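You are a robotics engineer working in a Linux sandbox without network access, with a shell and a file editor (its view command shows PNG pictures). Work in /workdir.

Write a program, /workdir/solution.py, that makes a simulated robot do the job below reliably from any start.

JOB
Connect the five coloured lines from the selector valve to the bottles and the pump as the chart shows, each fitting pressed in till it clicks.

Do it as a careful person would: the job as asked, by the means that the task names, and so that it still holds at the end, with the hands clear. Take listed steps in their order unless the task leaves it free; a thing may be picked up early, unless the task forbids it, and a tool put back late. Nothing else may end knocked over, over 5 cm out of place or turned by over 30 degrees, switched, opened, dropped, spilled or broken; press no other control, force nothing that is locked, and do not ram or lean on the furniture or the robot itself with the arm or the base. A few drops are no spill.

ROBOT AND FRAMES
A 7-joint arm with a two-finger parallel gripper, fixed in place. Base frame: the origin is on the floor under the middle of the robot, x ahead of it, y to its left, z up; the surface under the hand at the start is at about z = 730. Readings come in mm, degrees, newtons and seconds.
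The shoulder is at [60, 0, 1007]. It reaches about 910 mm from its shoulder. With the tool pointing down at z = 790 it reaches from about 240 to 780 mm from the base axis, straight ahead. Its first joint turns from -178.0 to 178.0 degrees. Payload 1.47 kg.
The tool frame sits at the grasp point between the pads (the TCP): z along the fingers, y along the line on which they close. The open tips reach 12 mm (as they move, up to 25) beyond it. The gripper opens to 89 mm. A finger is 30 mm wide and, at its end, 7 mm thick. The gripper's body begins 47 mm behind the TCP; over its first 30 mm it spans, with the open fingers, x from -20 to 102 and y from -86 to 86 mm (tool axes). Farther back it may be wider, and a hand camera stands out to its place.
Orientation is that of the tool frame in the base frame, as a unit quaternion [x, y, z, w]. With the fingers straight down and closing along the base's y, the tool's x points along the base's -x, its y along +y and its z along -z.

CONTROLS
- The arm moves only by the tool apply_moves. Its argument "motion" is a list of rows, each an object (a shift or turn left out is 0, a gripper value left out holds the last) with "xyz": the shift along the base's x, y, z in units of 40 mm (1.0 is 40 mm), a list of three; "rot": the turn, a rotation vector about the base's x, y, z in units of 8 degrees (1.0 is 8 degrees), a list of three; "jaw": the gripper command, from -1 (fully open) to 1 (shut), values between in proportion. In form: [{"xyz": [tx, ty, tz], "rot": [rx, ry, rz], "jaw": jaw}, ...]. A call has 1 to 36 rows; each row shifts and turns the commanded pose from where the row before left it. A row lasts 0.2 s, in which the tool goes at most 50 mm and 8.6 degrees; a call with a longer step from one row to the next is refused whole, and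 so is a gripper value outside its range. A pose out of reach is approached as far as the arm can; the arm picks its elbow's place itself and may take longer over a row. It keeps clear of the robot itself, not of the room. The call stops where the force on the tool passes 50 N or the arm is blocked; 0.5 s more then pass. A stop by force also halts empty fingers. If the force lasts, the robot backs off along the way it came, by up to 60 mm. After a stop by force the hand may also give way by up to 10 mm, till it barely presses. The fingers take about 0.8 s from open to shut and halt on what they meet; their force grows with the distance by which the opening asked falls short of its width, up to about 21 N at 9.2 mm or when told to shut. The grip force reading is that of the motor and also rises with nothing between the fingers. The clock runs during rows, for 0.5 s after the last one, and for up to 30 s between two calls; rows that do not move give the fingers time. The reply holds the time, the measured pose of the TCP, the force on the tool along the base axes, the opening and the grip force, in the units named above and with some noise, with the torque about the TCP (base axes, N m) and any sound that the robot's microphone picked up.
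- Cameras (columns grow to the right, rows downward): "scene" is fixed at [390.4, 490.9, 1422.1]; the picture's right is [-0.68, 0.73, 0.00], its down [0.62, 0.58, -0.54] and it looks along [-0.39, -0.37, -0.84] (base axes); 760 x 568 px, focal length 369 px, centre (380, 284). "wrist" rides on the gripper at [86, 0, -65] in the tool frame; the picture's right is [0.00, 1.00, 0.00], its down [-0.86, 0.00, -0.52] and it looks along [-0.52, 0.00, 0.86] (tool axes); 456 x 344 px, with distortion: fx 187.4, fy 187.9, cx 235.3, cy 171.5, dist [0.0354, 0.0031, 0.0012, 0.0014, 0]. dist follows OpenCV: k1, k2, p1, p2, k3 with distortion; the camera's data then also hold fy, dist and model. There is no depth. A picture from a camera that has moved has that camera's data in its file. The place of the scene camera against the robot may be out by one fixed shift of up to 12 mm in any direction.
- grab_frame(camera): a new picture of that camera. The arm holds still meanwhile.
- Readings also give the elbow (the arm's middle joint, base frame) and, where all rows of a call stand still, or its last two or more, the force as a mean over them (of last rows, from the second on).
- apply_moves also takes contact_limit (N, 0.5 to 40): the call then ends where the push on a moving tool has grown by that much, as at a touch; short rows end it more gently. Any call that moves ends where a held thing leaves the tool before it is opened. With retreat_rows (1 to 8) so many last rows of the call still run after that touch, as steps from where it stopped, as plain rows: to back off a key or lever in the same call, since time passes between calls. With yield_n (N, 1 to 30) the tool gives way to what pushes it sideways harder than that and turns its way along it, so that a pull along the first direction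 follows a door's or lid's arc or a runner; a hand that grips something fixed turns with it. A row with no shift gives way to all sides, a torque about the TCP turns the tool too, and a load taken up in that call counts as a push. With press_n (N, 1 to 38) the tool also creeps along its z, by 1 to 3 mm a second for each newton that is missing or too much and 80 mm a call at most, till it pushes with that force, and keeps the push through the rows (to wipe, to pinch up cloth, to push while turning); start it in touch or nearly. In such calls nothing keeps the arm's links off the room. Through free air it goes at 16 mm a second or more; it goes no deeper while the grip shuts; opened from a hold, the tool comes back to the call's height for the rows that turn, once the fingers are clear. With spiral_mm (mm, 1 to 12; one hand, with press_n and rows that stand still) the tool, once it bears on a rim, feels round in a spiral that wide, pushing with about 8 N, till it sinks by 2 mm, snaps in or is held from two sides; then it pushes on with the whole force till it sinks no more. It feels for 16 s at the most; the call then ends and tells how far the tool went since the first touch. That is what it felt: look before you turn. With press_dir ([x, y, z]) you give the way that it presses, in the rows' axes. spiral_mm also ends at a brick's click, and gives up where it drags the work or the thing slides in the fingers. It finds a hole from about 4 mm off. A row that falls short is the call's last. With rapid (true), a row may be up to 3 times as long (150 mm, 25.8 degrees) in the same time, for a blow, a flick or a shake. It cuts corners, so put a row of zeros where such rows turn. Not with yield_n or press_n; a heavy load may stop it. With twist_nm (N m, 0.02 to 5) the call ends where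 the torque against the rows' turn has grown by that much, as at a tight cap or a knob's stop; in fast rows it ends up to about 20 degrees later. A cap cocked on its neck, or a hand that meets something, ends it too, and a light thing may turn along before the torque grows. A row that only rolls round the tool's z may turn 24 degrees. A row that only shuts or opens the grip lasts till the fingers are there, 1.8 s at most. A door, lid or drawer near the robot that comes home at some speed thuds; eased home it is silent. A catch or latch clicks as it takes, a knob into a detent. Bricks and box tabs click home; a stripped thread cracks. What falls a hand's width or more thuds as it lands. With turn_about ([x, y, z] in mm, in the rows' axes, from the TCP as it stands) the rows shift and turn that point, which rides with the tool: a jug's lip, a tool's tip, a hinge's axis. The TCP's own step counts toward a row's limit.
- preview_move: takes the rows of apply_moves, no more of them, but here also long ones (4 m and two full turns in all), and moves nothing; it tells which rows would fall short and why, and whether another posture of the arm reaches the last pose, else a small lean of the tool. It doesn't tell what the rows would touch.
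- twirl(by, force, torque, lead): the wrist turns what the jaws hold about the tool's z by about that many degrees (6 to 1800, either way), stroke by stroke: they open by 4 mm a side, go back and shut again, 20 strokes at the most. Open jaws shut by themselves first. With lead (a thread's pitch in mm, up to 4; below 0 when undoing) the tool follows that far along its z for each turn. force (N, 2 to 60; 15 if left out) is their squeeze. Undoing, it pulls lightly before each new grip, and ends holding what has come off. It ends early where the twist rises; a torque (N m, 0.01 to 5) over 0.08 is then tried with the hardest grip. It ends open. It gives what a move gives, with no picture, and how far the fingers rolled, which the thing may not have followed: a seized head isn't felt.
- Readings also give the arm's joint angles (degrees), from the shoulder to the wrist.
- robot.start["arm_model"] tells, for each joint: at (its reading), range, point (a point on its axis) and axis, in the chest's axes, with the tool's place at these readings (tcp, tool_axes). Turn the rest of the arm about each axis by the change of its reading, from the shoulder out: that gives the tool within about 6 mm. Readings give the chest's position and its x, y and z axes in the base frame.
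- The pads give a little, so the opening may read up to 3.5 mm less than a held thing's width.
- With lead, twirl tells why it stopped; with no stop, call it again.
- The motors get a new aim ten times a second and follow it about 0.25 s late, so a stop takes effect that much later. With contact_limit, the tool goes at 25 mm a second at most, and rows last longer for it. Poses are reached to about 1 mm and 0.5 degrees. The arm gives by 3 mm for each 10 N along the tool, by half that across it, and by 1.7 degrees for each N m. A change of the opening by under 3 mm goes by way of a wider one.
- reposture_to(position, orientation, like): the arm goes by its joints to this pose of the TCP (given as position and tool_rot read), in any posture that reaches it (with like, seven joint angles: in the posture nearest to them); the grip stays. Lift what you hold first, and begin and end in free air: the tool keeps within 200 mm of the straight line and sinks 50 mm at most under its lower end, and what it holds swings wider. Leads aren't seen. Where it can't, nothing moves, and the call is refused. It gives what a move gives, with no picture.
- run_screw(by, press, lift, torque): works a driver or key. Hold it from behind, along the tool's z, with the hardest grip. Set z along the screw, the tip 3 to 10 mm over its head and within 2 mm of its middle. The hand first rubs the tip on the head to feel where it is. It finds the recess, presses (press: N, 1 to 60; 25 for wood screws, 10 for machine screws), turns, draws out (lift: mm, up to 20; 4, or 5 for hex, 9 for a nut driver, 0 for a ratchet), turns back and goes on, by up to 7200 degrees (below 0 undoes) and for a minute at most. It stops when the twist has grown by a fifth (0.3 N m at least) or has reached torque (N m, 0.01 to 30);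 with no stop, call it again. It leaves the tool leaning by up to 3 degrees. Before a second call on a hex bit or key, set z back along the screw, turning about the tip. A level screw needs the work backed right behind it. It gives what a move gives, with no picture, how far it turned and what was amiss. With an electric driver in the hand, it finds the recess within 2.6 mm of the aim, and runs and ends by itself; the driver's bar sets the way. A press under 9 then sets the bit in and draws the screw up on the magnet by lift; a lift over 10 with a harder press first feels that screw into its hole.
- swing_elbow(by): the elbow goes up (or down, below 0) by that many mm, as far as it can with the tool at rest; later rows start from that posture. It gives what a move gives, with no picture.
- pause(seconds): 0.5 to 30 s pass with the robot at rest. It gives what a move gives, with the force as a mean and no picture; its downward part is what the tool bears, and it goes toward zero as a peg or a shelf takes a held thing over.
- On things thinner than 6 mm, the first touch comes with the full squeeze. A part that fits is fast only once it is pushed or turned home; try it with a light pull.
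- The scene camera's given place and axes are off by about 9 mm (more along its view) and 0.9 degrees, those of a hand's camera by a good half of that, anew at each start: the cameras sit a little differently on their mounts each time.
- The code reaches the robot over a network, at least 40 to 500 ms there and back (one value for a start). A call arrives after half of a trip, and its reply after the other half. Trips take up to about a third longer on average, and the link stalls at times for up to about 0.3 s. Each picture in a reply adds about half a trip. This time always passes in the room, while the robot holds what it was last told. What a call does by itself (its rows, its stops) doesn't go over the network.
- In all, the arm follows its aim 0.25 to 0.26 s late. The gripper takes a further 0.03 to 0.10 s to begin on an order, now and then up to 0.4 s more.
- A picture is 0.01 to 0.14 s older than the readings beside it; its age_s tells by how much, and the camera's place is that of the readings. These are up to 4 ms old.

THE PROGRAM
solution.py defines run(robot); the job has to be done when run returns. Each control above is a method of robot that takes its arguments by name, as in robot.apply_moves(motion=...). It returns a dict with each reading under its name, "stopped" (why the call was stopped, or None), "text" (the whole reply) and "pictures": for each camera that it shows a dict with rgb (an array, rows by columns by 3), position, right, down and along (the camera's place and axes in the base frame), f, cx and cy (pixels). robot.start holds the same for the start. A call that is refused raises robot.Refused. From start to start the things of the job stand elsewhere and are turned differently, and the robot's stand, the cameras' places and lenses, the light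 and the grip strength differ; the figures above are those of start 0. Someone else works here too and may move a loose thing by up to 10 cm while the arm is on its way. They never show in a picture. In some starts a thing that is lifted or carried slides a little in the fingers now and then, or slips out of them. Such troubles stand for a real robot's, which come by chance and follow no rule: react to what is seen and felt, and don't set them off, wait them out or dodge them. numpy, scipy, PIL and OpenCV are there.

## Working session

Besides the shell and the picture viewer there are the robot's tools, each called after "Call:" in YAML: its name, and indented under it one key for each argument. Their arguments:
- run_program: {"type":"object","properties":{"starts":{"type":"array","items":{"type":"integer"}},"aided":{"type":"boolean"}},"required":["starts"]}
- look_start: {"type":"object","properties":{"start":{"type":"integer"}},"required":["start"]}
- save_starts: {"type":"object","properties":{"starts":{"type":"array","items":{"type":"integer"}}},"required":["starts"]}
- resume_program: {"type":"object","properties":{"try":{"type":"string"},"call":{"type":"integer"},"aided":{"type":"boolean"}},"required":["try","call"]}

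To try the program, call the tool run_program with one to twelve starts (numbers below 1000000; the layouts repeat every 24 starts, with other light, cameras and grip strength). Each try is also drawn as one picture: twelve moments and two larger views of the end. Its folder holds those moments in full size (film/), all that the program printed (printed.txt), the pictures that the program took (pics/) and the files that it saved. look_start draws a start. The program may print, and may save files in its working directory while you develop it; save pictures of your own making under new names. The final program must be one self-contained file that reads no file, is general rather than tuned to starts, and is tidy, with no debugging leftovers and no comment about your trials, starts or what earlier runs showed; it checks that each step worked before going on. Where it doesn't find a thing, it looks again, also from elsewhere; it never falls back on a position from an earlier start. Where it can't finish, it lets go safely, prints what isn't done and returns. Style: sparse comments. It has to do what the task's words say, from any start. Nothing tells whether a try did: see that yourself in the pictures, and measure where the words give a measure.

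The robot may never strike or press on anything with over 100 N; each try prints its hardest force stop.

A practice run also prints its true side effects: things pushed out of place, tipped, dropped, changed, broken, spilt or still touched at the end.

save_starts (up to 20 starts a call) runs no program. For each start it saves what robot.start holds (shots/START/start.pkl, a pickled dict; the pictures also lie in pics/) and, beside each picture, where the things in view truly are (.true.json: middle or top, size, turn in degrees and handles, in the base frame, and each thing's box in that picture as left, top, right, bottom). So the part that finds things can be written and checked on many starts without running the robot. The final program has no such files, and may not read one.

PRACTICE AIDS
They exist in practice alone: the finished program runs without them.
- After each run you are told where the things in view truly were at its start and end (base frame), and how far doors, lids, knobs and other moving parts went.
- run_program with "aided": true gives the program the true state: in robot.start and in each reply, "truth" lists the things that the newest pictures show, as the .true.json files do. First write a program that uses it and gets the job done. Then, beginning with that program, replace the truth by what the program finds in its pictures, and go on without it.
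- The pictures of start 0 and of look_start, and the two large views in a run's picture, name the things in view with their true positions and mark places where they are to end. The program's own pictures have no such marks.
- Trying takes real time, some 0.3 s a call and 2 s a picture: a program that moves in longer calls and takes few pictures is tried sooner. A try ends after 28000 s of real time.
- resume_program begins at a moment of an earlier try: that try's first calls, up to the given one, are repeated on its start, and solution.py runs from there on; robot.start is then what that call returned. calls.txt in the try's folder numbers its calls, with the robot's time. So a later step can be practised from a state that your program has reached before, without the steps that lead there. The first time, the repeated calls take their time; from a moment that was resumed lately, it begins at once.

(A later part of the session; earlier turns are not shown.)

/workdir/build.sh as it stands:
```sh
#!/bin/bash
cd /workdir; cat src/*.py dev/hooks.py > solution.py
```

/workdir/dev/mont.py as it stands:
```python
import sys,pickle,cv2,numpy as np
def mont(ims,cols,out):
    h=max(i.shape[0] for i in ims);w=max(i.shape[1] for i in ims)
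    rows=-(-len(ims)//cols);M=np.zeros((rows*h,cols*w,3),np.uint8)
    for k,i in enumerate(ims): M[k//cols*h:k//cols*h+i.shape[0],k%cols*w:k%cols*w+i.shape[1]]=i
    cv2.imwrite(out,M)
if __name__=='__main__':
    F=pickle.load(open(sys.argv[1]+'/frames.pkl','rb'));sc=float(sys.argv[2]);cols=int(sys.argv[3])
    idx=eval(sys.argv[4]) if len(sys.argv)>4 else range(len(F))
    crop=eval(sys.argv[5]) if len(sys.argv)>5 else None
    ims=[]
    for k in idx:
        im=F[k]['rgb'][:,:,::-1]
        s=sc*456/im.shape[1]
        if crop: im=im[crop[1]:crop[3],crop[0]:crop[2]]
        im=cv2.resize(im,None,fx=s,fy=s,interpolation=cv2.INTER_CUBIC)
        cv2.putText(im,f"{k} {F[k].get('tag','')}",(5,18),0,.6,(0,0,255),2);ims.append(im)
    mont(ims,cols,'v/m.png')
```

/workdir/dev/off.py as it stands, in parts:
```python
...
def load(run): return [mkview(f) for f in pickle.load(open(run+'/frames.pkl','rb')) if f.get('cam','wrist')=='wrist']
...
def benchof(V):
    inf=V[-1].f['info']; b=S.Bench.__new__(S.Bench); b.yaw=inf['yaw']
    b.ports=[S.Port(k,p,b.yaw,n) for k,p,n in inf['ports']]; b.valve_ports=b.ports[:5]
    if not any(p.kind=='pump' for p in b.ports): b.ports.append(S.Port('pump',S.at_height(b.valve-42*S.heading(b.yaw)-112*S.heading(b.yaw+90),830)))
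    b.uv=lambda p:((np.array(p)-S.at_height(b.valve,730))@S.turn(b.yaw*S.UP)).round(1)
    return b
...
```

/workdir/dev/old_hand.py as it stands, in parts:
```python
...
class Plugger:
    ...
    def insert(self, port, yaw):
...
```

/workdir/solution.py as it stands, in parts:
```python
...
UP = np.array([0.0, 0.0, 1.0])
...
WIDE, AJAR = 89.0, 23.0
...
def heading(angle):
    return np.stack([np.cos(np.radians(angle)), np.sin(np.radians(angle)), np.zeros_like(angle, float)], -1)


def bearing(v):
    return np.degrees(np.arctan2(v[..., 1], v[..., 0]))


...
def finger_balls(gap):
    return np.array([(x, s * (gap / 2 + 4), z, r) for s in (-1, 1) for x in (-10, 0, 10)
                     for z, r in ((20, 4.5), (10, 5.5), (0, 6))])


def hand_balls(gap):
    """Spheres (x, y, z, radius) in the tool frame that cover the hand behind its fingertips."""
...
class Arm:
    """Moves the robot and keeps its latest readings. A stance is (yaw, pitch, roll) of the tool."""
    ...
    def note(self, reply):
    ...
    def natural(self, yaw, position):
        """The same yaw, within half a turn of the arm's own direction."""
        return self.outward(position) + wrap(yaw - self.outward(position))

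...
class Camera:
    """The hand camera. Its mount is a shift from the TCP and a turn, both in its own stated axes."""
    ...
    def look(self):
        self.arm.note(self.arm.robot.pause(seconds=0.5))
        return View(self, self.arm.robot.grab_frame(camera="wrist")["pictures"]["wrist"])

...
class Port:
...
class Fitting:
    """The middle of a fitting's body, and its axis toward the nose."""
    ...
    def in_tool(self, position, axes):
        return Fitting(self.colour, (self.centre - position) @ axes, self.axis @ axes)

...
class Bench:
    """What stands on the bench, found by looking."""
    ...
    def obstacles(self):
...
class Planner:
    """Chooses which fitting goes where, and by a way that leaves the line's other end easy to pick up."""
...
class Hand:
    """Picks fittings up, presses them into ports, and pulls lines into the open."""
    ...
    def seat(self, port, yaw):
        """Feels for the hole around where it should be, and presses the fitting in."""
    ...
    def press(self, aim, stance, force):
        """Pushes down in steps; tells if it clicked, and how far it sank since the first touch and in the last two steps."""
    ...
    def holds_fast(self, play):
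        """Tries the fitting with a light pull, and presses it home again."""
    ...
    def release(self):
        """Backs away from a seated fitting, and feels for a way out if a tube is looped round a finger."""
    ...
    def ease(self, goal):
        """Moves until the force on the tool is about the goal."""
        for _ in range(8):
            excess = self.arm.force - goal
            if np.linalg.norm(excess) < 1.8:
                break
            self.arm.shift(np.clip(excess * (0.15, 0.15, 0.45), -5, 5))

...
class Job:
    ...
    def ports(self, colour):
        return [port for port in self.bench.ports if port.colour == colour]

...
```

```bash
cd /workdir && ls runs/048_start4107 runs/048_start4107/film && ls runs/048_start4107/pics | grep png | tail -30 | tr '\n' ' ' && tail -5 runs/048_start4107/calls.txt && cat dev/n.py && cat dev/hooks.py && cat dev/t_job.py
```

```text
runs/048_start4107:
calls.txt
film
film.png
pics
printed.txt
solution.py

runs/048_start4107/film:
00_0s.png
01_45s.png
02_90s.png
03_161s.png
04_251s.png
05_389s.png
06_623s.png
07_773s.png
08_952s.png
09_1172s.png
10_1443s.png
11_1714s.png
601_wrist.png 605_wrist.png 609_wrist.png 612_wrist.png 616_wrist.png 621_wrist.png 625_wrist.png 630_wrist.png 635_wrist.png 640_wrist.png 670_wrist.png 674_wrist.png 678_wrist.png 685_wrist.png 691_wrist.png 760_wrist.png 764_wrist.png 768_wrist.png 776_wrist.png 781_wrist.png 853_wrist.png 857_wrist.png 861_wrist.png 867_wrist.png 874_wrist.png 940_wrist.png 944_wrist.png 948_wrist.png 956_wrist.png 961_wrist.png 1066 1708.5 s reposture_to
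1067 1709.8 s reposture_to
1068 1712.0 s reposture_to
1069 1713.4 s pause
1070 1713.7 s grab_frame
import pickle,numpy as np,sys
for a in sys.argv[1:]:
    r,i,j=a.split(':'); print(r)
    for n in pickle.load(open('/workdir/runs/'+r.replace('_','_start')+'/log.pkl','rb'))['notes']:
        if int(i)<=n[0]<=int(j): print('  ',n[0],n[1][:5],n[3],n[4],n[5],n[7])


# ---- development hooks ----
import pickle as _pickle, time as _time, traceback as _tb, sys as _sys
np.set_printoptions(precision=2, suppress=True, linewidth=160)
_LOG = dict(views=[], notes=[], calls=0, clock=0)
_OUT = open('dbg.txt', 'w')
def dbg(*a): print(f"[{_LOG['calls']} {_LOG['clock']:.0f}s v{len(_LOG['views'])-1}]", *a, file=_OUT, flush=True)
class _Spy:
    def __init__(s, r): s._r = r; s.start = r.start; s.Refused = r.Refused; s.truth = r.start.get('truth')
    def __getattr__(s, n):
        f = getattr(s._r, n)
        def g(**k):
            try: r = f(**k)
            except s._r.Refused as e:
                dbg('REFUSED', n, e); raise
            _LOG['calls'] += 1; _LOG['clock'] = r.get('clock', _LOG['clock'])
            if n == 'grab_frame': s.truth = r.get('truth')
            if r.get('heard'): dbg('heard', r['heard'])
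            if r.get('stopped') and 'as much as was asked' not in r['stopped']: dbg('stopped', n, r['stopped'])
            if n == 'reposture_to' and np.abs(np.array(r['joint angles']) - k['like']).max() > 12: dbg('posture', np.array(k['like']).round(), r['joint angles'])
            if 'position' in r: _LOG['notes'].append((_LOG['calls'], n, r['clock'], r['position'], r.get('mean force', r['wrist_force']), r['opening'], r['joint angles'], r['moment']))
            return r
        return g
_vinit = View.__init__
def _vi(self, camera, picture):
    _vinit(self, camera, picture)
    fr = _sys._getframe(1); names = []
    while fr and len(names) < 4: names.append(fr.f_code.co_name); fr = fr.f_back
    tag = [n for n in names if n not in ('look', 'look_at', '__init__')]
    self.truth = getattr(camera.arm.robot, 'truth', None)
    _LOG['views'].append(dict(picture, p=self.tcp, R=self.tool, opening=self.opening, truth=self.truth, tag=(tag or [''])[0], call=_LOG['calls'], info=dict(_LOG.get('info', {}))))
    _LOG['camera'] = camera
View.__init__ = _vi
_run = run
def run(robot):
    t = _time.time()
    try: _run(_Spy(robot))
    except Exception: _tb.print_exc(file=_sys.stdout)
    finally:
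        cam = _LOG.pop('camera', None)
        for v in _LOG['views']: v['mount'] = cam.mount; v['nominal'] = cam.nominal
        _pickle.dump(_LOG['views'], open('frames.pkl', 'wb')); _pickle.dump({k: v for k, v in _LOG.items() if k != 'views'}, open('log.pkl', 'wb'))
        dbg('real time', round(_time.time() - t), 'cpu', round(_time.process_time()), 'MB', _res.getrusage(0).ru_maxrss // 1000)
def info(**k): _LOG.setdefault('info', {}).update(k)
def uvof(b): return lambda p: ((np.array(p) - at_height(b.valve, TABLE)) @ turn(b.yaw * UP)).round().astype(int).tolist()
def report(job, lines, moves, move):
    b = job.bench; uv = lambda p: ((np.array(p) - at_height(b.valve, TABLE)) @ turn(b.yaw * UP)).round().astype(int).tolist()
    s = job.planner.survey
    dbg('seen', {c: [(uv(f.centre), round(wrap(bearing(f.axis) - b.yaw)), round(f.dip), round(f.quality, 2)) for f in s.fittings[c]] for c in lines})
    if len(moves) > 1: dbg('costs', [(m.fitting.colour[0], uv(m.fitting.centre)[1], m.port.name, round(m.cost)) for m in moves if m], 'cover', {c: round(float(s.cover(c, s.tubes[c])), 2) for c in lines})
    if move:
        info(port=move.port.name)
        dbg('MOVE', move.fitting.colour, move.port.name, 'grip', move.grip, 'hi', uv(move.stops[1][0]), 'via', uv(move.stops[2][0]), 'front', uv(move.stops[3][0]), 'yaw', round(move.stops[-1][1][0] - b.yaw))
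import os as _os, re as _re, resource as _res
_N = int((_re.findall(r'start(\d+)', _os.getcwd()) or [0])[0])
if 2000 <= _N < 3000:
    # forced faults: drops while carrying, and wrong in-hand poses
    _rng = np.random.default_rng(_N); _plug = Hand.plug; _leg = Arm.leg; _pick = Hand.pick; _st = dict(n=0, drop=None)
    _when = dict(zip(_rng.choice(11, 3, replace=False), ('drop', 'drop', 'slide')))
    def _pk(self, f, g, later=()):
        _st['drop'] = None; _pick(self, f, g, later); kind = _when.get(_st['n']); _st['n'] += 1
        if kind == 'drop': _st['drop'] = int(_rng.integers(0, len(self.arm.route(later[:-1], later[-1:])) or 1))
        if kind == 'slide':
            d = _rng.uniform(-1, 1, 3) * (4, 0, 9); dbg('TROUBLE forced slide', d); self.held = Fitting(self.held.colour, self.held.centre + d, self.held.axis)
    def _lg(self, *a):
        if _st['drop'] is not None:
            _st['drop'] -= 1
            if _st['drop'] < 0:
                _st['drop'] = None; dbg('TROUBLE forced drop at', self.position, self.stance); self.jaws(40); self.robot.pause(seconds=1); self.jaws(0)
        return _leg(self, *a)
    Hand.pick = _pk; Arm.leg = _lg
if 5000 <= _N < 5100:
    _pick = Hand.pick
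    def _pk(self, *a): _pick(self, *a); self.arm.strain = 9
    Hand.pick = _pk
if 5100 <= _N < 5200:
    # the green line's ends count as missed twice, so that it has to be brought out
    _step = Job.step
    def _sp(self, lines):
        if 'green' in lines and not _LOG.get('forced'):
            _LOG['forced'] = 1; self.misses += [f.centre for f in self.planner.survey.fittings['green']] * 2
        _step(self, lines)
    Job.step = _sp
# resume build: t_job.py run call steps
from off import *
import re
r,call,steps=sys.argv[1],int(sys.argv[2]),int(sys.argv[3]); V=load(r); b=benchof(V); s=int(r.split('start')[-1]); R=rounds(V)
st=pickle.load(open(f'shots/{s%24}/start.pkl','rb')); st={a:st[a] for a in ('arm_model','chest position','tool_rot')}
for p in b.ports:
    v=b.uv(p.point)[1]; p.colour=dict(zip('12345','blue red white yellow green'.split())).get(p.name) or min(((-265,'yellow'),(-198,'green'),(-112,'white'),(120,'red'),(205,'blue')),key=lambda t:abs(t[0]-v))[1]
for l in open(r+'/dbg.txt'):
    if int(l[1:].split()[0])>call: break
    m=re.search(r'MOVE (\w+) (\w+)',l)
    if m: last=[p for p in b.ports if (p.colour,p.name)==m.groups()][0]
    if '] home' in l: last.plugged=True
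b.blocks=b.obstacles(); z=S.Planner(None,b,S.Survey([V[k] for k in R[0]],b,dict.fromkeys(S.COLOURS,2))).zone; f=V[-1].f
D=dict(st=st,yaw=b.yaw,ports=[vars(p) for p in b.ports],zone=vars(z),cam=dict(mount=f['mount'],nominal=f['nominal'],place=(f['position']-f['p'])@f['R'],sight=f['along']@f['R']))
os.system('./build.sh')
open('solution.py','a').write(f'''
_D=_pickle.loads({pickle.dumps(D)!r})
def _run(robot):
    real=robot.start; robot.start=dict(real,**_D['st']); arm=Arm(robot); arm.note(real)
    x,y,z=arm.axes.T; arm.stance=np.array([arm.natural(bearing(y)+90,arm.position),np.degrees(np.arctan2(x[2],-z[2])),0.])
    cam=Camera.__new__(Camera); vars(cam).update(_D['cam'],arm=arm)
    b=Bench.__new__(Bench); b.yaw=_D['yaw']; b.ports=[Port(**p) for p in _D['ports']]; b.valve_ports=b.ports[:5]; b.blocks=b.obstacles(); arm.blocks=list(b.blocks)
    j=Job.__new__(Job); j.arm,j.camera,j.bench=arm,cam,b; j.setbacks,j.misses,j.tried=dict.fromkeys(COLOURS,0),[],[]
    j.planner=Planner(arm,b,j.look_over()); j.planner.zone=Block(**_D['zone']); j.hand=Hand(arm,cam,j.planner)
    for _ in range({steps}):
        if j.next_lines(): j.step(j.next_lines()); j.planner.survey=j.look_over()
''')
```

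View /workdir/runs/048_start4107/film.png

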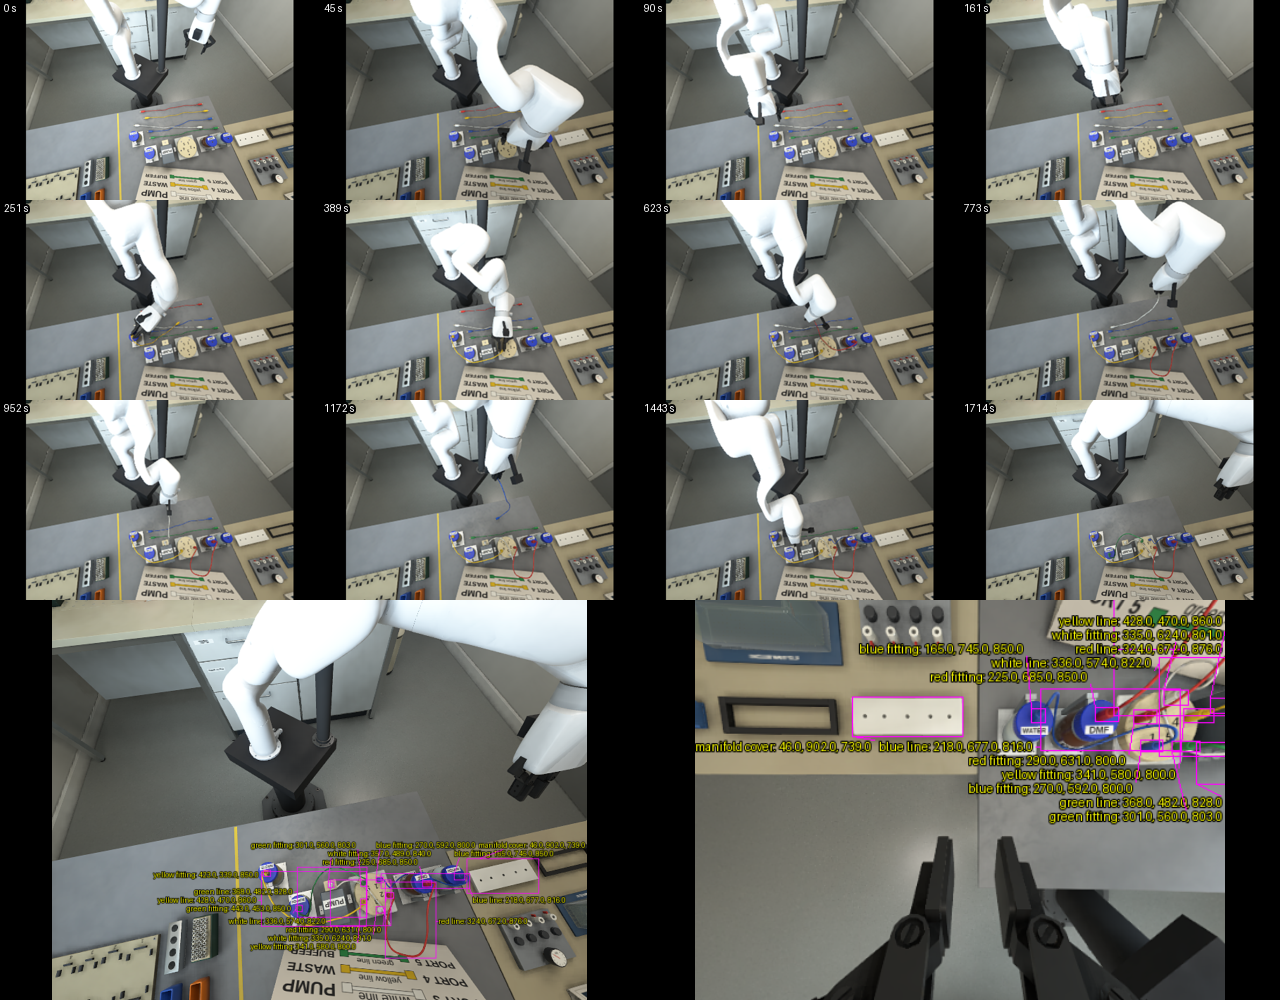

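```bash
cd /workdir && python3 - <<'E'
import itertools
L=[l.split() for l in open('runs/048_start4107/calls.txt') if l[0].isdigit()]
o=[]
for k,g in itertools.groupby([l for l in L if int(l[0])>860],key=lambda l:l[3]):
    g=list(g); o.append(f"{g[0][0]}@{g[0][1]}:{k[:4]}x{len(g)}")
print(' '.join(o))
E
ls runs/048_start4107/pics | grep png | sort -n | tail -12 | tr '\n' ' '; cat dev/pm.py
```

```text
861@1384.9:applx4 865@1393.3:repox10 875@1408.8:pausx1 876@1409.1:grabx1 877@1410.8:repox2 879@1413.7:pausx1 880@1414.0:grabx1 881@1416.5:repox2 883@1419.3:pausx1 884@1419.6:grabx1 885@1424.2:applx1 886@1426.1:repox5 891@1433.7:pausx1 892@1434.0:grabx1 893@1436.0:repox3 896@1439.7:pausx1 897@1440.0:grabx1 898@1443.3:applx4 902@1450.0:repox6 908@1461.7:pausx1 909@1462.9:repox9 918@1477.7:applx35 953@1538.5:repox8 961@1550.8:pausx1 962@1551.1:grabx1 963@1552.8:repox2 965@1555.7:pausx1 966@1556.1:grabx1 967@1557.7:repox2 969@1560.4:pausx1 970@1560.7:grabx1 971@1564.3:applx1 972@1566.5:repox5 977@1573.2:pausx1 978@1573.6:grabx1 979@1575.7:repox3 982@1580.4:pausx1 983@1580.7:grabx1 984@1584.1:applx4 988@1590.7:repox11 999@1608.5:applx33 1032@1664.8:repox10 1042@1680.1:pausx1 1043@1680.5:grabx1 1044@1682.0:repox2 1046@1685.4:pausx1 1047@1685.8:grabx1 1048@1687.5:repox2 1050@1690.3:pausx1 1051@1690.6:grabx1 1052@1692.2:repox2 1054@1694.9:pausx1 1055@1695.2:grabx1 1056@1696.6:repox3 1059@1701.0:pausx1 1060@1701.4:grabx1 1061@1702.9:repox3 1064@1706.7:pausx1 1065@1707.0:grabx1 1066@1708.5:repox3 1069@1713.4:pausx1 1070@1713.7:grabx1
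1029_wrist.png 1033_wrist.png 1037_wrist.png 1045_wrist.png 1050_wrist.png 1111_wrist.png 1116_wrist.png 1120_wrist.png 1124_wrist.png 1129_wrist.png 1134_wrist.png 1139_wrist.png import cv2,glob,sys
from mont import mont
F=sorted(glob.glob(sys.argv[1]+'/pics/*.png')); F=eval('F'+(sys.argv[2] if len(sys.argv)>2 else ''))
mont([cv2.resize(cv2.imread(f)[60:320,80:400],None,fx=1.4,fy=1.4,interpolation=cv2.INTER_CUBIC) for f in F],4,'v/m.png')
```

```bash
cd /workdir && ./build.sh && python3 - <<'E'
import cv2,sys
sys.path.insert(0,'dev')
from mont import mont
F=[f'runs/048_start4107/pics/{k}_wrist.png' for k in (1029,1033,1037,1111,1116,1120)]
mont([cv2.resize(cv2.imread(f)[20:200,90:380],None,fx=2.2,fy=2.2,interpolation=cv2.INTER_CUBIC) for f in F],3,'v/m.png')
E
```

```text
(no output)
```

View /workdir/v/m.png

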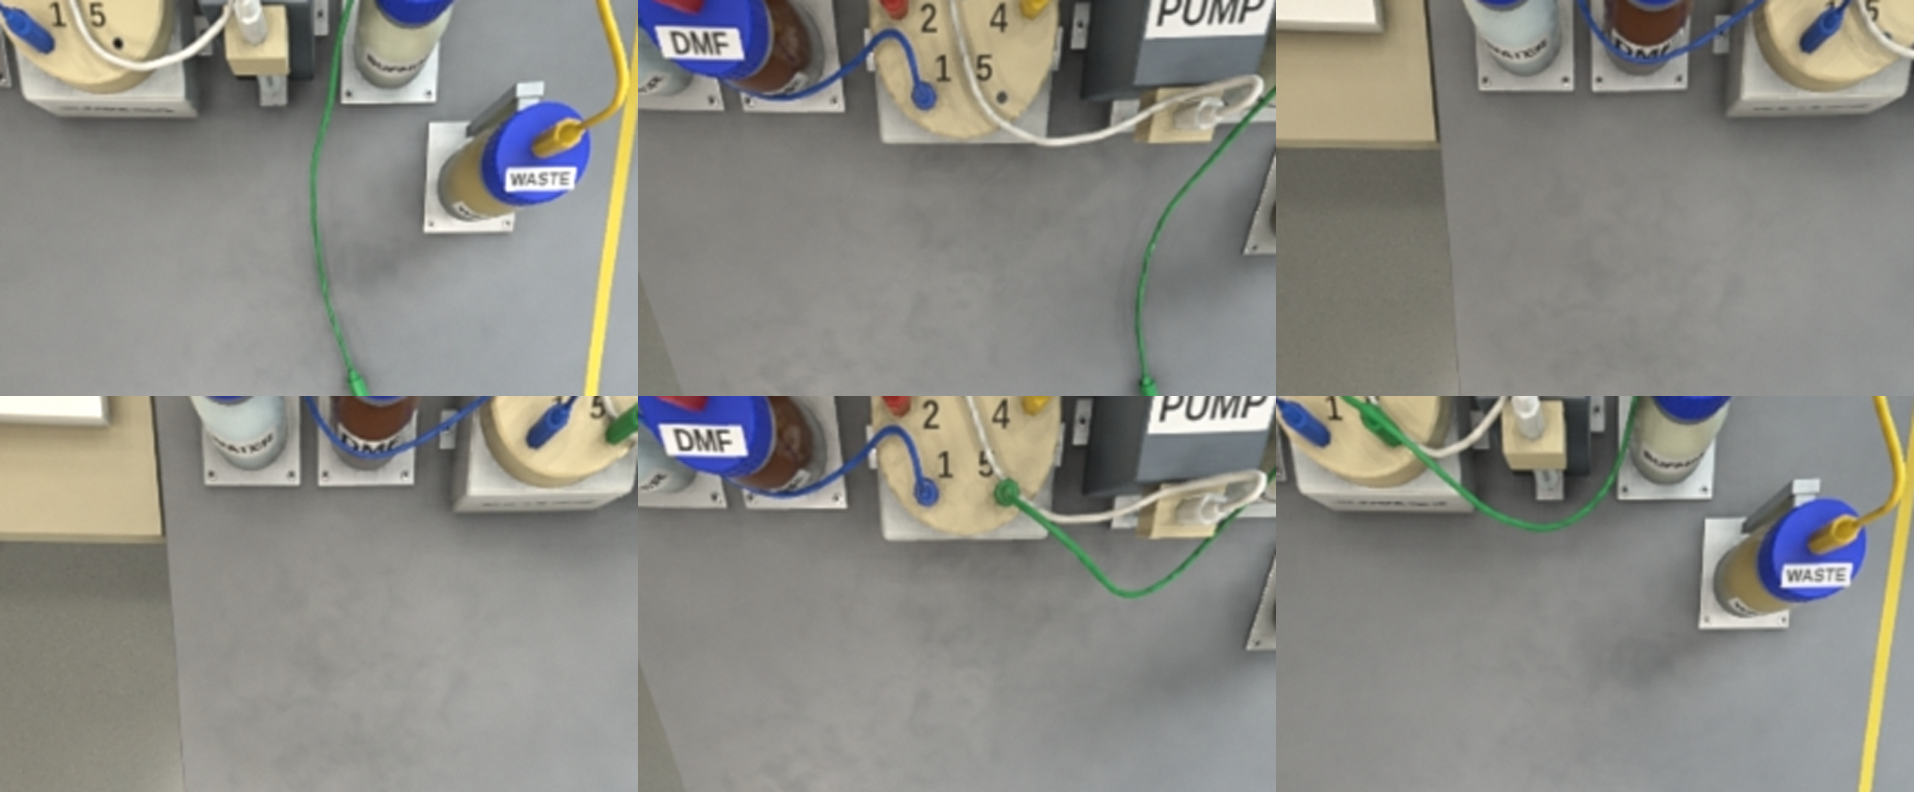

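Call:
run_program:
  starts: [4107,4110]

```text
start 4107: the program ran to its end; ended at 1681 s after 1065 calls; force stops 0; side effects: none; picture: runs/049_start4107/film.png
truly, at the start (base frame, mm): red line middle [138.0, 409.0, 732.0]; red fitting middle [8.0, 560.0, 736.0], turned 41.0 degrees; red fitting middle [269.0, 258.0, 736.0], turned 41.0 degrees; white line middle [262.0, 456.0, 733.0]; white fitting middle [153.0, 624.0, 736.0], turned 37.0 degrees; white fitting middle [364.0, 284.0, 736.0], turned 32.0 degrees; yellow line middle [161.0, 459.0, 732.0]; yellow fitting middle [32.0, 612.0, 736.0], turned 40.0 degrees; yellow fitting middle [290.0, 307.0, 736.0], turned 40.0 degrees; blue line middle [206.0, 516.0, 732.0]; blue fitting middle [66.0, 657.0, 736.0], turned 44.0 degrees; blue fitting middle [346.0, 377.0, 736.0], turned 36.0 degrees; green line middle [237.0, 559.0, 732.0]; green fitting middle [104.0, 709.0, 736.0], turned 42.0 degrees; green fitting middle [369.0, 410.0, 736.0], turned 42.0 degrees
truly, at the end (base frame, mm): red line middle [324.0, 663.0, 879.0]; red fitting middle [225.0, 685.0, 850.0], turned 68.0 degrees; red fitting middle [290.0, 631.0, 800.0], turned -120.0 degrees; white line middle [356.0, 557.0, 828.0]; white fitting middle [335.0, 624.0, 800.0], turned 22.0 degrees; white fitting middle [357.0, 489.0, 841.0], turned -147.0 degrees; yellow line middle [428.0, 471.0, 860.0]; yellow fitting middle [342.0, 580.0, 800.0], turned 52.0 degrees; yellow fitting middle [424.0, 339.0, 850.0], turned -168.0 degrees; blue line middle [218.0, 679.0, 817.0]; blue fitting middle [165.0, 745.0, 850.0], turned 67.0 degrees; blue fitting middle [270.0, 592.0, 800.0], turned -82.0 degrees; green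 line middle [391.0, 490.0, 825.0]; green fitting middle [302.0, 560.0, 800.0], turned -89.0 degrees; green fitting middle [443.0, 453.0, 850.0], turned -123.0 degrees; manifold cover middle [46.0, 902.0, 739.0], turned -45.0 degrees
All five lines are connected.

start 4110: the program ran to its end; ended at 1474 s after 1048 calls; force stops 0; side effects: none; picture: runs/049_start4110/film.png
truly, at the start (base frame, mm): red line middle [-6.0, 476.0, 732.0]; red fitting middle [-154.0, 610.0, 736.0], turned 48.0 degrees; red fitting middle [143.0, 342.0, 736.0], turned 48.0 degrees; white line middle [79.0, 451.0, 732.0]; white fitting middle [-62.0, 592.0, 736.0], turned 45.0 degrees; white fitting middle [221.0, 311.0, 736.0], turned 45.0 degrees; yellow line middle [77.0, 513.0, 732.0]; yellow fitting middle [-59.0, 659.0, 736.0], turned 43.0 degrees; yellow fitting middle [214.0, 367.0, 736.0], turned 43.0 degrees; blue line middle [101.0, 551.0, 732.0]; blue fitting middle [-40.0, 692.0, 736.0], turned 45.0 degrees; blue fitting middle [243.0, 409.0, 736.0], turned 45.0 degrees; green line middle [138.0, 590.0, 732.0]; green fitting middle [-3.0, 731.0, 736.0], turned 45.0 degrees; green fitting middle [279.0, 448.0, 736.0], turned 45.0 degrees
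truly, at the end (base frame, mm): red line middle [196.0, 685.0, 854.0]; red fitting middle [119.0, 720.0, 850.0], turned 69.0 degrees; red fitting middle [184.0, 667.0, 800.0], turned -111.0 degrees; white line middle [291.0, 622.0, 890.0]; white fitting middle [229.0, 660.0, 800.0], turned 55.0 degrees; white fitting middle [251.0, 524.0, 840.0], turned -134.0 degrees; yellow line middle [323.0, 508.0, 857.0]; yellow fitting middle [236.0, 616.0, 800.0], turned 54.0 degrees; yellow fitting middle [318.0, 374.0, 850.0], turned -161.0 degrees; blue line middle [104.0, 731.0, 828.0]; blue fitting middle [59.0, 781.0, 850.0], turned 68.0 degrees; blue fitting middle [164.0, 627.0, 800.0], turned 23.0 degrees; green line middle [277.0, 542.0, 861.0]; green fitting middle [196.0, 595.0, 800.0], turned 16.0 degrees; green fitting middle [337.0, 489.0, 850.0], turned -119.0 degrees; line chart middle [495.0, 734.0, 863.0], turned -48.0 degrees
All five lines are connected.
```

```bash
cd /workdir && sed -n 70,135p src/80_hand.py && grep -A3 -E "\] (press|home)" runs/049_start4107/dbg.txt | grep -E "\] (press|home)" | tail -8 | cut -c1-420
```

```text
        first, *stops, (position, stance) = self.ways_in[port]
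        stops.append((position - 50 * tool_axes(*stance)[:, 2], stance))
        dbg('TROUBLE press again', port.name)
        arm.follow(arm.way_to(*first, stops))
        arm.follow(arm.route(stops, [(position, stance)]))
        info(step='again'); self.camera.look()
        if not self.slip_to(position + 3 * UP):
            raise Trouble("the hand was held up on its way")
        arm.jaws(0)
        dbg('again', arm.position - position, arm.force, arm.opening)
        self.check_grip()
        self.ease(self.idle + 13 * UP)
        dbg('again', arm.position - position, arm.force, arm.opening)
        self.ease(self.idle + UP)
        self.release()

    def seat(self, port, yaw):
        """Feels for the hole around where it should be, and presses the fitting in."""
        position, stance = over_port(self.held, port, yaw, 0)
        light = 14 if port.kind == "valve" else 20
        grid = [(1.5 * i - 0.6, 1.7 * (j + i % 2 / 2)) for i in range(-4, 5) for j in range(-3, 3)]
        for along, across in sorted(grid, key=lambda g: np.hypot(g[0] + 0.4, 1.8 * g[1]))[:17]:
            aim = position + along * heading(yaw) + across * heading(yaw + 90)
            for side in (0, 75, -75, 180, 30, None):
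                clicked, sunk, jump = self.press(aim, stance, 26 if side is None else light)
                # A fitting jumps home as it clicks, unless a tube is caught under its shoulder.
                if clicked and (jump > 2.4 or side is None) and self.holds_fast(3 if side is None else 0.5):
                    return
                self.withdraw(aim)
                if sunk < 4 or side is None:
                    break
                self.clear_port(aim, heading(yaw + side))
        raise Trouble("the fitting did not go in")

    def press(self, aim, stance, force):
        """Pushes down in steps; tells if it clicked, and how far it sank since the first touch and in the last two steps."""
        arm = self.arm
        arm.settle_at(aim + 2.5 * UP, stance)
        arm.sounds, self.idle, touched, depths = "", arm.force, np.inf, [0.0, 0.0]
        trace = []
        for _ in range(22):
            push = arm.force - self.idle
            stopped = arm.shift(np.array([0.2 * push[0], 0.2 * push[1], -2.0]))
            push, depth = arm.force - self.idle, aim[2] - arm.position[2]
            depths.append(depth)
            trace.append((round(depth, 1), round(push[2], 1)))
            if push[2] > 1.2:
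                touched = min(touched, depth)
            if "snap" in arm.sounds or push[2] > (force if depth - touched > 0.8 else 6.5):
                break
            if stopped or min(depth, touched) > 0.7 * NOSE or depth > 1.5 * NOSE:
                self.withdraw(aim)
                raise Trouble("the fitting has shifted in the fingers")
        dbg('press', ' '.join(f'{a}/{b}' for a, b in trace), (arm.position - aim)[:2], arm.opening)
        return "snap" in arm.sounds, depth - touched, depth - depths[-3]

    def holds_fast(self, play):
        """Tries the fitting with a light pull, and presses it home again."""
        arm = self.arm
        self.ease(self.idle + UP)
        seat = arm.position[2]
        self.ease(self.idle - 3.5 * UP)
        dbg('pull', arm.force - self.idle, round(arm.position[2] - seat, 1))
        if arm.position[2] > seat + 4 or "pop" in arm.sounds:
            return False
        self.ease(self.idle + 12 * UP)
[735 1168s v62] press 0.2/0.3 0.7/2.5 2.7/2.5 4.4/4.4 5.1/5.5 5.6/7.0 6.4/9.6 6.8/10.3 10.6/8.6 [0.21 0.48] 12.3
[747 1188s v62] home [-0.06 -1.08 11.33] -0.7
[819 1300s v69] press -0.8/0.2 0.8/1.4 1.8/2.7 3.4/3.7 3.9/5.1 4.7/6.8 5.4/8.0 6.3/10.4 9.8/8.0 [0.33 0.04] 12.4
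[831 1320s v69] home [-0.46 -0.34 12.28] -0.9
[914 1451s v76] press -0.3/0.0 1.4/0.7 2.8/2.4 3.8/3.6 5.0/5.0 5.8/6.7 6.7/9.0 7.4/11.1 10.9/8.0 [0.95 0.54] 12.9
[928 1474s v76] home [ 0.34  1.14 10.93] -0.8
[1002 1588s v83] press -0.7/-0.1 -0.2/0.8 1.9/2.8 2.8/3.6 4.1/6.6 4.9/8.4 5.0/9.1 8.0/7.9 [0.11 0.46] 12.4
[1020 1618s v83] home [-0.25 -1.25 11.08] -1.9
```

```bash
cd /workdir && cat > dev/t_press.py <<'E'
import pickle,os,sys
s=int(sys.argv[1])
st=pickle.load(open(f'shots/{s%24}/start.pkl','rb')); st={a:st[a] for a in ('arm_model','chest position','tool_rot')}
f=pickle.load(open(sys.argv[2]+'/frames.pkl','rb'))[-1]
D=dict(st=st,cam=dict(mount=f['mount'],nominal=f['nominal'],place=(f['position']-f['p'])@f['R'],sight=f['along']@f['R']))
os.system('./build.sh')
open('solution.py','a').write(f'''
_D=_pickle.loads({pickle.dumps(D)!r})
def _run(robot):
    real=robot.start; robot.start=dict(real,**_D['st']); arm=Arm(robot); arm.note(real)
    x,y,z=arm.axes.T; arm.stance=np.array([arm.natural(bearing(y)+90,arm.position),np.degrees(np.arctan2(x[2],-z[2])),0.])
    cam=Camera.__new__(Camera); vars(cam).update(_D['cam'],arm=arm)
    h=Hand(arm,cam,None); print(arm.position,arm.stance,arm.force,arm.opening)
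    aim=arm.position-10*UP-0.6*heading(arm.stance[0])
    print(h.press(aim,arm.stance,14)); print(h.holds_fast(0.5)); print(arm.position-aim,arm.force)
    cam.look()
    for f in (5,10,15,20,25,15,5,1): h.ease(h.idle+f*UP); print(f,arm.position-aim,arm.force-h.idle,arm.sounds)
    h.release(); cam.look(); print(arm.position)
''')
E
python3 dev/t_press.py 4107 runs/049_start4107
```

```text
(no output)
```

Call:
resume_program:
  try: "048_start4107"
  call: 999

```text
start 4107: the program ran to its end; ended at 1702 s after 57 calls; force stops 0; side effects: sv green line is still touched; picture: runs/050_start4107/film.png
truly, at the start (base frame, mm): red line middle [138.0, 409.0, 732.0]; red fitting middle [8.0, 560.0, 736.0], turned 41.0 degrees; red fitting middle [269.0, 258.0, 736.0], turned 41.0 degrees; white line middle [262.0, 456.0, 733.0]; white fitting middle [153.0, 624.0, 736.0], turned 37.0 degrees; white fitting middle [364.0, 284.0, 736.0], turned 32.0 degrees; yellow line middle [161.0, 459.0, 732.0]; yellow fitting middle [32.0, 612.0, 736.0], turned 40.0 degrees; yellow fitting middle [290.0, 307.0, 736.0], turned 40.0 degrees; blue line middle [206.0, 516.0, 732.0]; blue fitting middle [66.0, 657.0, 736.0], turned 44.0 degrees; blue fitting middle [346.0, 377.0, 736.0], turned 36.0 degrees; green line middle [237.0, 559.0, 732.0]; green fitting middle [104.0, 709.0, 736.0], turned 42.0 degrees; green fitting middle [369.0, 410.0, 736.0], turned 42.0 degrees
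truly, at the end (base frame, mm): red line middle [324.0, 672.0, 876.0]; red fitting middle [225.0, 685.0, 850.0], turned 69.0 degrees; red fitting middle [290.0, 631.0, 800.0], turned -120.0 degrees; white line middle [335.0, 574.0, 825.0]; white fitting middle [357.0, 489.0, 840.0], turned 38.0 degrees; white fitting middle [335.0, 624.0, 801.0], turned 113.0 degrees; yellow line middle [428.0, 470.0, 860.0]; yellow fitting middle [341.0, 580.0, 800.0], turned 49.0 degrees; yellow fitting middle [423.0, 339.0, 850.0], turned -169.0 degrees; blue line middle [218.0, 677.0, 816.0]; blue fitting middle [165.0, 745.0, 850.0], turned 66.0 degrees; blue fitting middle [270.0, 592.0, 800.0], turned -81.0 degrees; green line middle [340.0, 479.0, 840.0]; green fitting middle [196.0, 513.0, 805.0], turned -115.0 degrees; green fitting middle [443.0, 453.0, 850.0], turned -122.0 degrees; line chart middle [493.0, 687.0, 863.0], turned -61.0 degrees
[280.7 551.6 836.3] [23.66 70.24  0.  ] [-0.06  0.18 -0.15] 12.9
(False, np.float64(0.3000000000000682), np.float64(0.3000000000000682))
True
[0.15 0.34 3.  ] [0.5  0.43 2.85]
5 [0.15 0.64 2.9 ] [-0.84 -0.29  4.1 ] 
10 [0.15 0.54 2.6 ] [-0.43 -0.49 10.01] 
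15 [0.45 0.84 2.3 ] [-1.1  -0.8  14.03] 
20 [0.05 1.44 1.7 ] [-0.71 -0.07 19.68] 
25 [-6.55 -0.26 -8.8 ] [-4.89 -2.43 19.46] 
15 [ -8.65  -2.46 -14.4 ] [-1.75 -1.09 14.05] 
5 [ -8.45  -2.36 -14.1 ] [-0.16  0.49  6.72] 
1 [ -8.35  -3.36 -13.8 ] [0.89 0.87 1.02] 
[218.5 525.5 834.8]
```

```bash
cd /workdir && cat runs/050_start4107/dbg.txt | cut -c1-300; python3 dev/n.py 050_4107:0:10; ls runs/050_start4107/pics; python3 - <<'E'
import cv2,sys,glob
sys.path.insert(0,'dev')
from mont import mont
F=sorted(glob.glob('runs/050_start4107/pics/*wrist.png'))[-2:]
mont([cv2.resize(cv2.imread(f)[60:320,80:400],None,fx=2.5,fy=2.5,interpolation=cv2.INTER_CUBIC) for f in F],2,'v/m.png')
E
```

```text
[6 1619s v-1] press -2.8/3.7 -2.7/6.5 -2.5/9.9 [-0.25  0.54] 12.9
[10 1625s v-1] pull [ 0.28  0.06 -2.14] 0.9
[14 1632s v-1] home [-0.73 -0.68 11.44] -0.7
[57 1702s v1] real time 134 cpu 2 MB 108
050_4107
   1 apply [280.1, 551.3, 829.4] [-0.14, 0.23, 0.34] 12.9 [0.0, -0.01, -0.04]
   2 apply [280.0, 551.3, 829.4] [0.0, 0.0, 0.21] 12.9 [-0.01, 0.02, 0.03]
   3 apply [280.0, 551.4, 829.3] [-0.4, -0.16, 2.18] 12.9 [0.02, -0.04, 0.0]
   4 apply [279.9, 551.5, 829.1] [-0.61, -1.22, 5.87] 12.9 [-0.01, -0.12, -0.01]
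   5 apply [280.0, 551.7, 829.0] [-1.42, -0.66, 8.67] 12.9 [0.08, -0.1, 0.02]
   6 apply [279.9, 551.9, 828.8] [-2.02, -1.15, 12.04] 12.9 [0.1, -0.18, -0.05]
   7 apply [280.2, 551.9, 829.0] [-0.31, 1.06, 7.04] 12.9 [0.16, -0.16, 0.02]
   8 apply [280.4, 551.1, 829.3] [0.34, 1.73, 3.76] 12.9 [0.11, -0.1, 0.02]
   9 apply [280.3, 551.2, 829.4] [-0.31, -0.57, 4.58] 12.9 [0.04, -0.07, -0.04]
   10 apply [280.3, 551.4, 830.3] [-0.12, -0.1, 0.04] 12.9 [-0.01, 0.0, -0.01]
1087_wrist.json
1087_wrist.png
1125_wrist.json
1125_wrist.png
```

View /workdir/v/m.png

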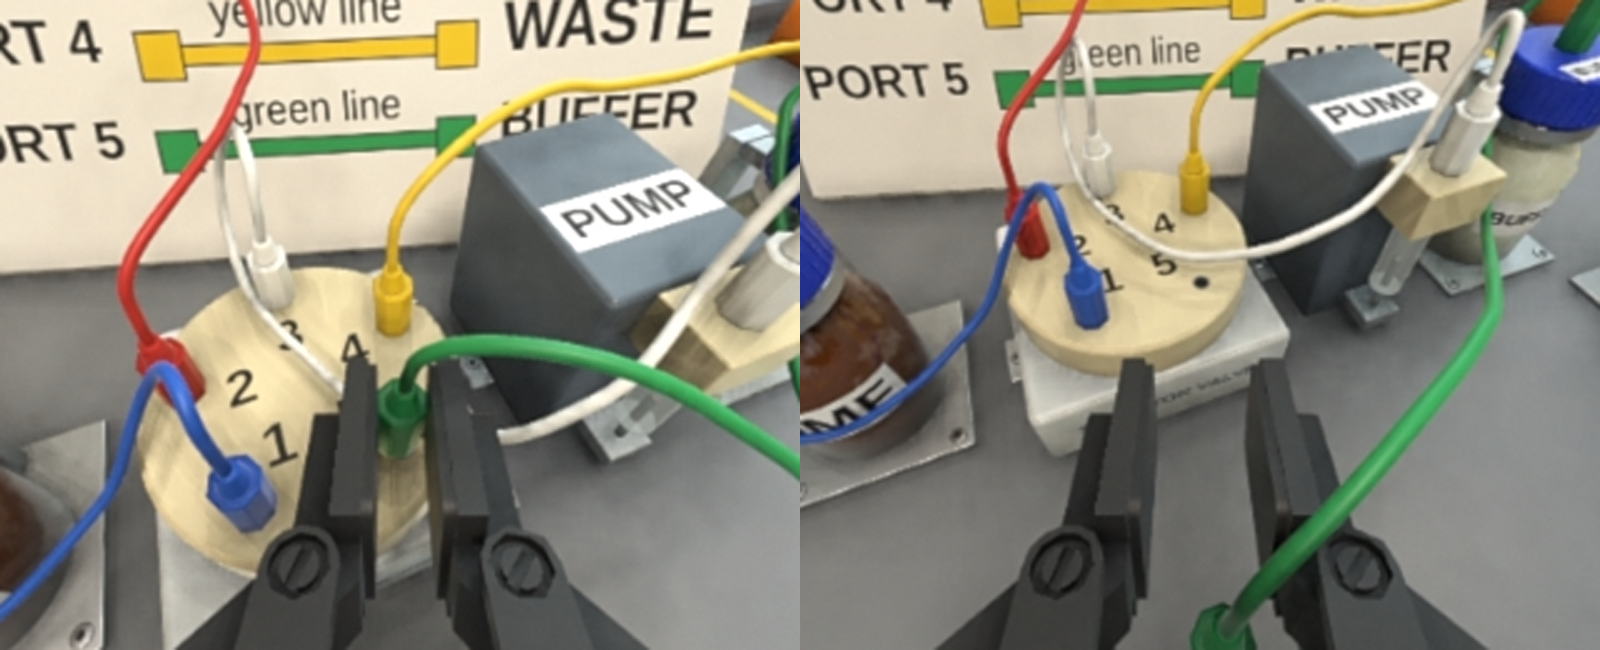

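```bash
cd /workdir && sed -n 135,142p src/80_hand.py && cat > dev/depths.py <<'E'
import glob,re,pickle,sys,numpy as np
rows=[]
for r in sorted(sum([glob.glob(f'runs/{k}_*') for k in sys.argv[1:]],[])):
    try: L=open(r+'/dbg.txt').read().split('\n'); N={n[0]:n for n in pickle.load(open(r+'/log.pkl','rb'))['notes']}
    except Exception: continue
    for l in L:
        m=re.search(r'MOVE (\w+) (\w+) grip (\(.*?\))',l)
        if m: mv=m.groups()
        if '] press ' in l and '/' in l:
            c=int(l[1:].split()[0]); tr=[tuple(map(float,t.split('/'))) for t in l.split() if '/' in t]; aimz=N[c][3][2]+tr[-1][0]; op=l.split()[-1]
        if '] home' in l:
            c2=int(l[1:].split()[0]); n=N[c2]
            t=next((d for d,f in tr if f>1.2),np.nan)
            rows.append((r[5:].replace('start',''),c,mv[0][0]+mv[1][0],aimz-n[3][2],n[4][2],tr[-1][0]-tr[-3][0],tr[-1][0]-tr[-2][0],tr[-1][1]-tr[-2][1],tr[-2][0],t,op,tr))
d=np.array([r[3] for r in rows]); print(len(rows),np.percentile(d,[0,1,5,25,50,75,95,99,100]).round(1))
e=np.array([r[3]-r[8] for r in rows]); print('home-preclick',np.percentile(e,[0,1,5,25,50,75,95,99,100]).round(1))
e=np.array([r[5] for r in rows]); print('jump2',np.percentile(e,[0,1,5,25,50,75,95,99,100]).round(1))
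e=np.array([r[6] for r in rows]); print('jump1',np.percentile(e,[0,1,5,25,50,75,95,99,100]).round(1))
def show(r): print(r[0],r[1],r[2],'home %.1f@%.0f j2 %.1f j1 %.1f df %.1f'%r[3:8],r[10],' '.join(f'{a}/{b}' for a,b in r[11][-6:]))
print('shallowest'); [show(r) for r in sorted(rows,key=lambda r:r[3])[:12]]
print('least travel'); [show(r) for r in sorted(rows,key=lambda r:r[3]-r[8])[:14]]
E
python3 dev/depths.py 040 041 042 043 044 045 046 047 049
```

```text
        self.ease(self.idle + 12 * UP)
        dbg('home', arm.force - self.idle, round(arm.position[2] - seat, 1))
        home = arm.position[2] < seat + play
        self.ease(self.idle + UP)
        return home

    def withdraw(self, aim):
        self.ease(self.idle)
238 [ 8.3  9.1  9.8 10.4 10.8 11.2 11.8 12.2 12.3]
home-preclick [0.9 1.5 2.  4.  4.2 4.5 4.8 5.  5.3]
jump2 [3.1 3.1 3.3 3.9 4.2 4.4 4.7 4.9 5. ]
jump1 [0.9 1.  1.6 2.9 3.3 3.7 4.1 4.3 4.4]
shallowest
044_4015 171 yb home 8.3@13 j2 3.6 j1 3.1 df -1.8 12.4 -0.4/1.9 1.0/3.4 2.3/5.5 3.5/8.4 4.0/9.7 7.1/7.9
047_4035 520 wp home 8.7@12 j2 3.1 j1 1.1 df 0.6 12.2 1.5/4.0 2.9/6.3 3.4/8.3 4.6/10.5 6.6/8.8 7.7/9.4
047_4040 706 bb home 9.0@11 j2 4.1 j1 3.6 df -1.4 12.3 2.9/5.3 3.4/6.1 3.8/7.5 4.4/9.0 4.9/10.6 8.5/9.2
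044_4013 505 wp home 9.4@11 j2 4.0 j1 1.6 df -0.8 12.5 2.6/4.4 3.6/6.2 4.3/8.0 5.0/9.5 7.4/9.4 9.0/8.6
045_4016 777 b1 home 9.4@11 j2 3.8 j1 3.5 df -2.3 12.2 1.8/3.6 3.3/5.2 3.9/6.9 4.8/8.8 5.1/10.3 8.6/8.0
047_4032 672 bb home 9.4@11 j2 3.3 j1 2.5 df -1.1 12.0 3.4/5.1 3.8/5.8 4.6/7.6 5.4/9.4 6.2/10.4 8.7/9.3
044_4014 672 bb home 9.5@11 j2 4.2 j1 3.6 df -1.6 12.2 1.9/3.6 3.0/4.7 3.6/6.0 4.3/8.0 4.9/10.0 8.5/8.4
047_4087 721 bb home 9.6@11 j2 3.1 j1 1.6 df 0.2 12.4 6.1/12.6 6.3/13.4 6.8/15.6 6.9/16.3 8.4/17.1 10.0/17.3
045_4039 326 yb home 9.7@11 j2 3.7 j1 3.0 df -2.3 12.5 1.4/2.6 3.4/4.1 3.9/6.5 4.7/8.4 5.4/10.2 8.4/7.9
047_4035 1045 g5 home 9.7@11 j2 4.0 j1 3.2 df -1.4 13.0 2.3/2.6 3.6/4.6 4.1/6.0 5.0/8.0 5.8/10.1 9.0/8.7
047_4087 811 b1 home 9.7@12 j2 3.7 j1 3.1 df -1.6 12.3 1.9/3.1 3.0/4.9 4.2/6.9 4.6/8.6 5.2/9.4 8.3/7.8
045_4016 956 g5 home 9.8@11 j2 4.4 j1 3.7 df -1.4 12.5 2.3/4.1 3.4/4.8 4.4/7.5 4.9/8.9 5.6/11.0 9.3/9.6
least travel
049_4107 550 wp home 10.1@11 j2 3.1 j1 0.9 df 3.2 12.7 4.7/6.0 5.8/9.1 6.1/9.8 7.0/12.7 9.2/11.8 10.1/15.0
047_4087 721 bb home 9.6@11 j2 3.1 j1 1.6 df 0.2 12.4 6.1/12.6 6.3/13.4 6.8/15.6 6.9/16.3 8.4/17.1 10.0/17.3
047_4032 147 yb home 11.8@12 j2 4.0 j1 1.4 df 0.5 12.4 4.7/3.7 6.2/6.1 7.0/8.2 7.7/10.0 10.3/8.5 11.7/9.0
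047_4040 145 yb home 10.6@11 j2 4.0 j1 1.5 df -0.2 12.5 3.2/3.6 4.7/5.0 5.2/6.2 6.5/9.4 9.0/8.5 10.5/8.3
044_4012 150 yb home 10.6@12 j2 3.6 j1 0.9 df -0.1 12.2 2.7/3.1 4.2/4.7 5.2/6.9 6.2/9.4 8.9/8.2 9.8/8.1
047_4030 996 g5 home 10.4@11 j2 4.7 j1 1.5 df -0.5 12.4 3.5/4.0 4.4/5.7 5.0/7.6 5.5/8.8 8.7/9.6 10.2/9.1
045_4016 874 gb home 10.7@13 j2 4.2 j1 1.4 df -0.1 13.0 3.7/3.8 4.5/5.8 5.3/7.4 6.2/9.2 9.0/8.4 10.4/8.3
047_4035 863 b1 home 10.2@12 j2 4.4 j1 1.4 df -0.2 12.5 3.4/4.4 4.1/5.9 4.8/7.2 5.5/9.5 8.5/9.0 9.9/8.8
045_4038 242 y4 home 10.6@11 j2 4.5 j1 1.3 df 0.6 12.7 3.1/3.6 4.2/5.3 5.0/7.0 5.7/9.1 8.9/8.2 10.2/8.8
045_4042 949 gb home 10.6@12 j2 4.2 j1 1.7 df -0.6 12.5 3.9/4.2 4.7/6.3 5.3/7.7 6.3/9.2 8.8/8.5 10.5/7.9
047_4032 766 b1 home 10.8@11 j2 4.2 j1 1.5 df 0.6 12.5 3.9/4.3 5.3/6.1 5.7/7.8 6.3/9.2 9.0/8.4 10.5/9.0
045_4063 906 gb home 10.7@12 j2 4.2 j1 1.6 df 1.4 12.7 3.6/3.4 4.5/6.2 5.4/7.5 6.1/9.4 8.7/8.0 10.3/9.4
044_4013 505 wp home 9.4@11 j2 4.0 j1 1.6 df -0.8 12.5 2.6/4.4 3.6/6.2 4.3/8.0 5.0/9.5 7.4/9.4 9.0/8.6
047_4035 955 gb home 12.3@11 j2 4.4 j1 1.8 df 1.5 12.7 5.3/3.9 6.0/5.9 6.9/7.4 7.7/9.9 10.3/7.8 12.1/9.3
```

```bash
cd /workdir && cat > dev/t_press.py <<'E'
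# t_press.py devrun portname du dv : seat() from a pose 10 mm over the port
from off import *
r=sys.argv[1]; V=load(r); b=benchof(V); s=int(r.split('start')[-1])
st=pickle.load(open(f'shots/{s%24}/start.pkl','rb')); st={a:st[a] for a in ('arm_model','chest position','tool_rot')}
f=V[-1].f
D=dict(st=st,yaw=b.yaw,ports=[vars(p) for p in b.ports],cam=dict(mount=f['mount'],nominal=f['nominal'],place=(f['position']-f['p'])@f['R'],sight=f['along']@f['R']))
os.system('./build.sh')
open('solution.py','a').write(f'''
_D=_pickle.loads({pickle.dumps(D)!r})
def _run(robot):
    real=robot.start; robot.start=dict(real,**_D['st']); arm=Arm(robot); arm.note(real)
    x,y,z=arm.axes.T; arm.stance=np.array([arm.natural(bearing(y)+90,arm.position),np.degrees(np.arctan2(x[2],-z[2])),0.])
    cam=Camera.__new__(Camera); vars(cam).update(_D['cam'],arm=arm)
    b=Bench.__new__(Bench); b.yaw=_D['yaw']; b.ports=[Port(**p) for p in _D['ports']]; b.valve_ports=b.ports[:5]; b.blocks=b.obstacles(); arm.blocks=list(b.blocks)
    pl=Planner.__new__(Planner); pl.arm,pl.bench=arm,b; pl.balls=np.vstack([finger_balls(AJAR),hand_balls(AJAR)])
    h=Hand(arm,cam,pl); port=[p for p in b.ports if p.name=={sys.argv[2]!r}][0]; yaw=arm.stance[0]
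    h.held=Fitting('green',port.point+31*UP-{sys.argv[3]}*heading(yaw)-{sys.argv[4]}*heading(yaw+90),-UP).in_tool(arm.position,arm.axes)
    h.seat(port,yaw); cam.look(); h.release(); cam.look()
''')
E
python3 dev/t_press.py runs/049_start4107 5 0 0
```

```text
(no output)
```

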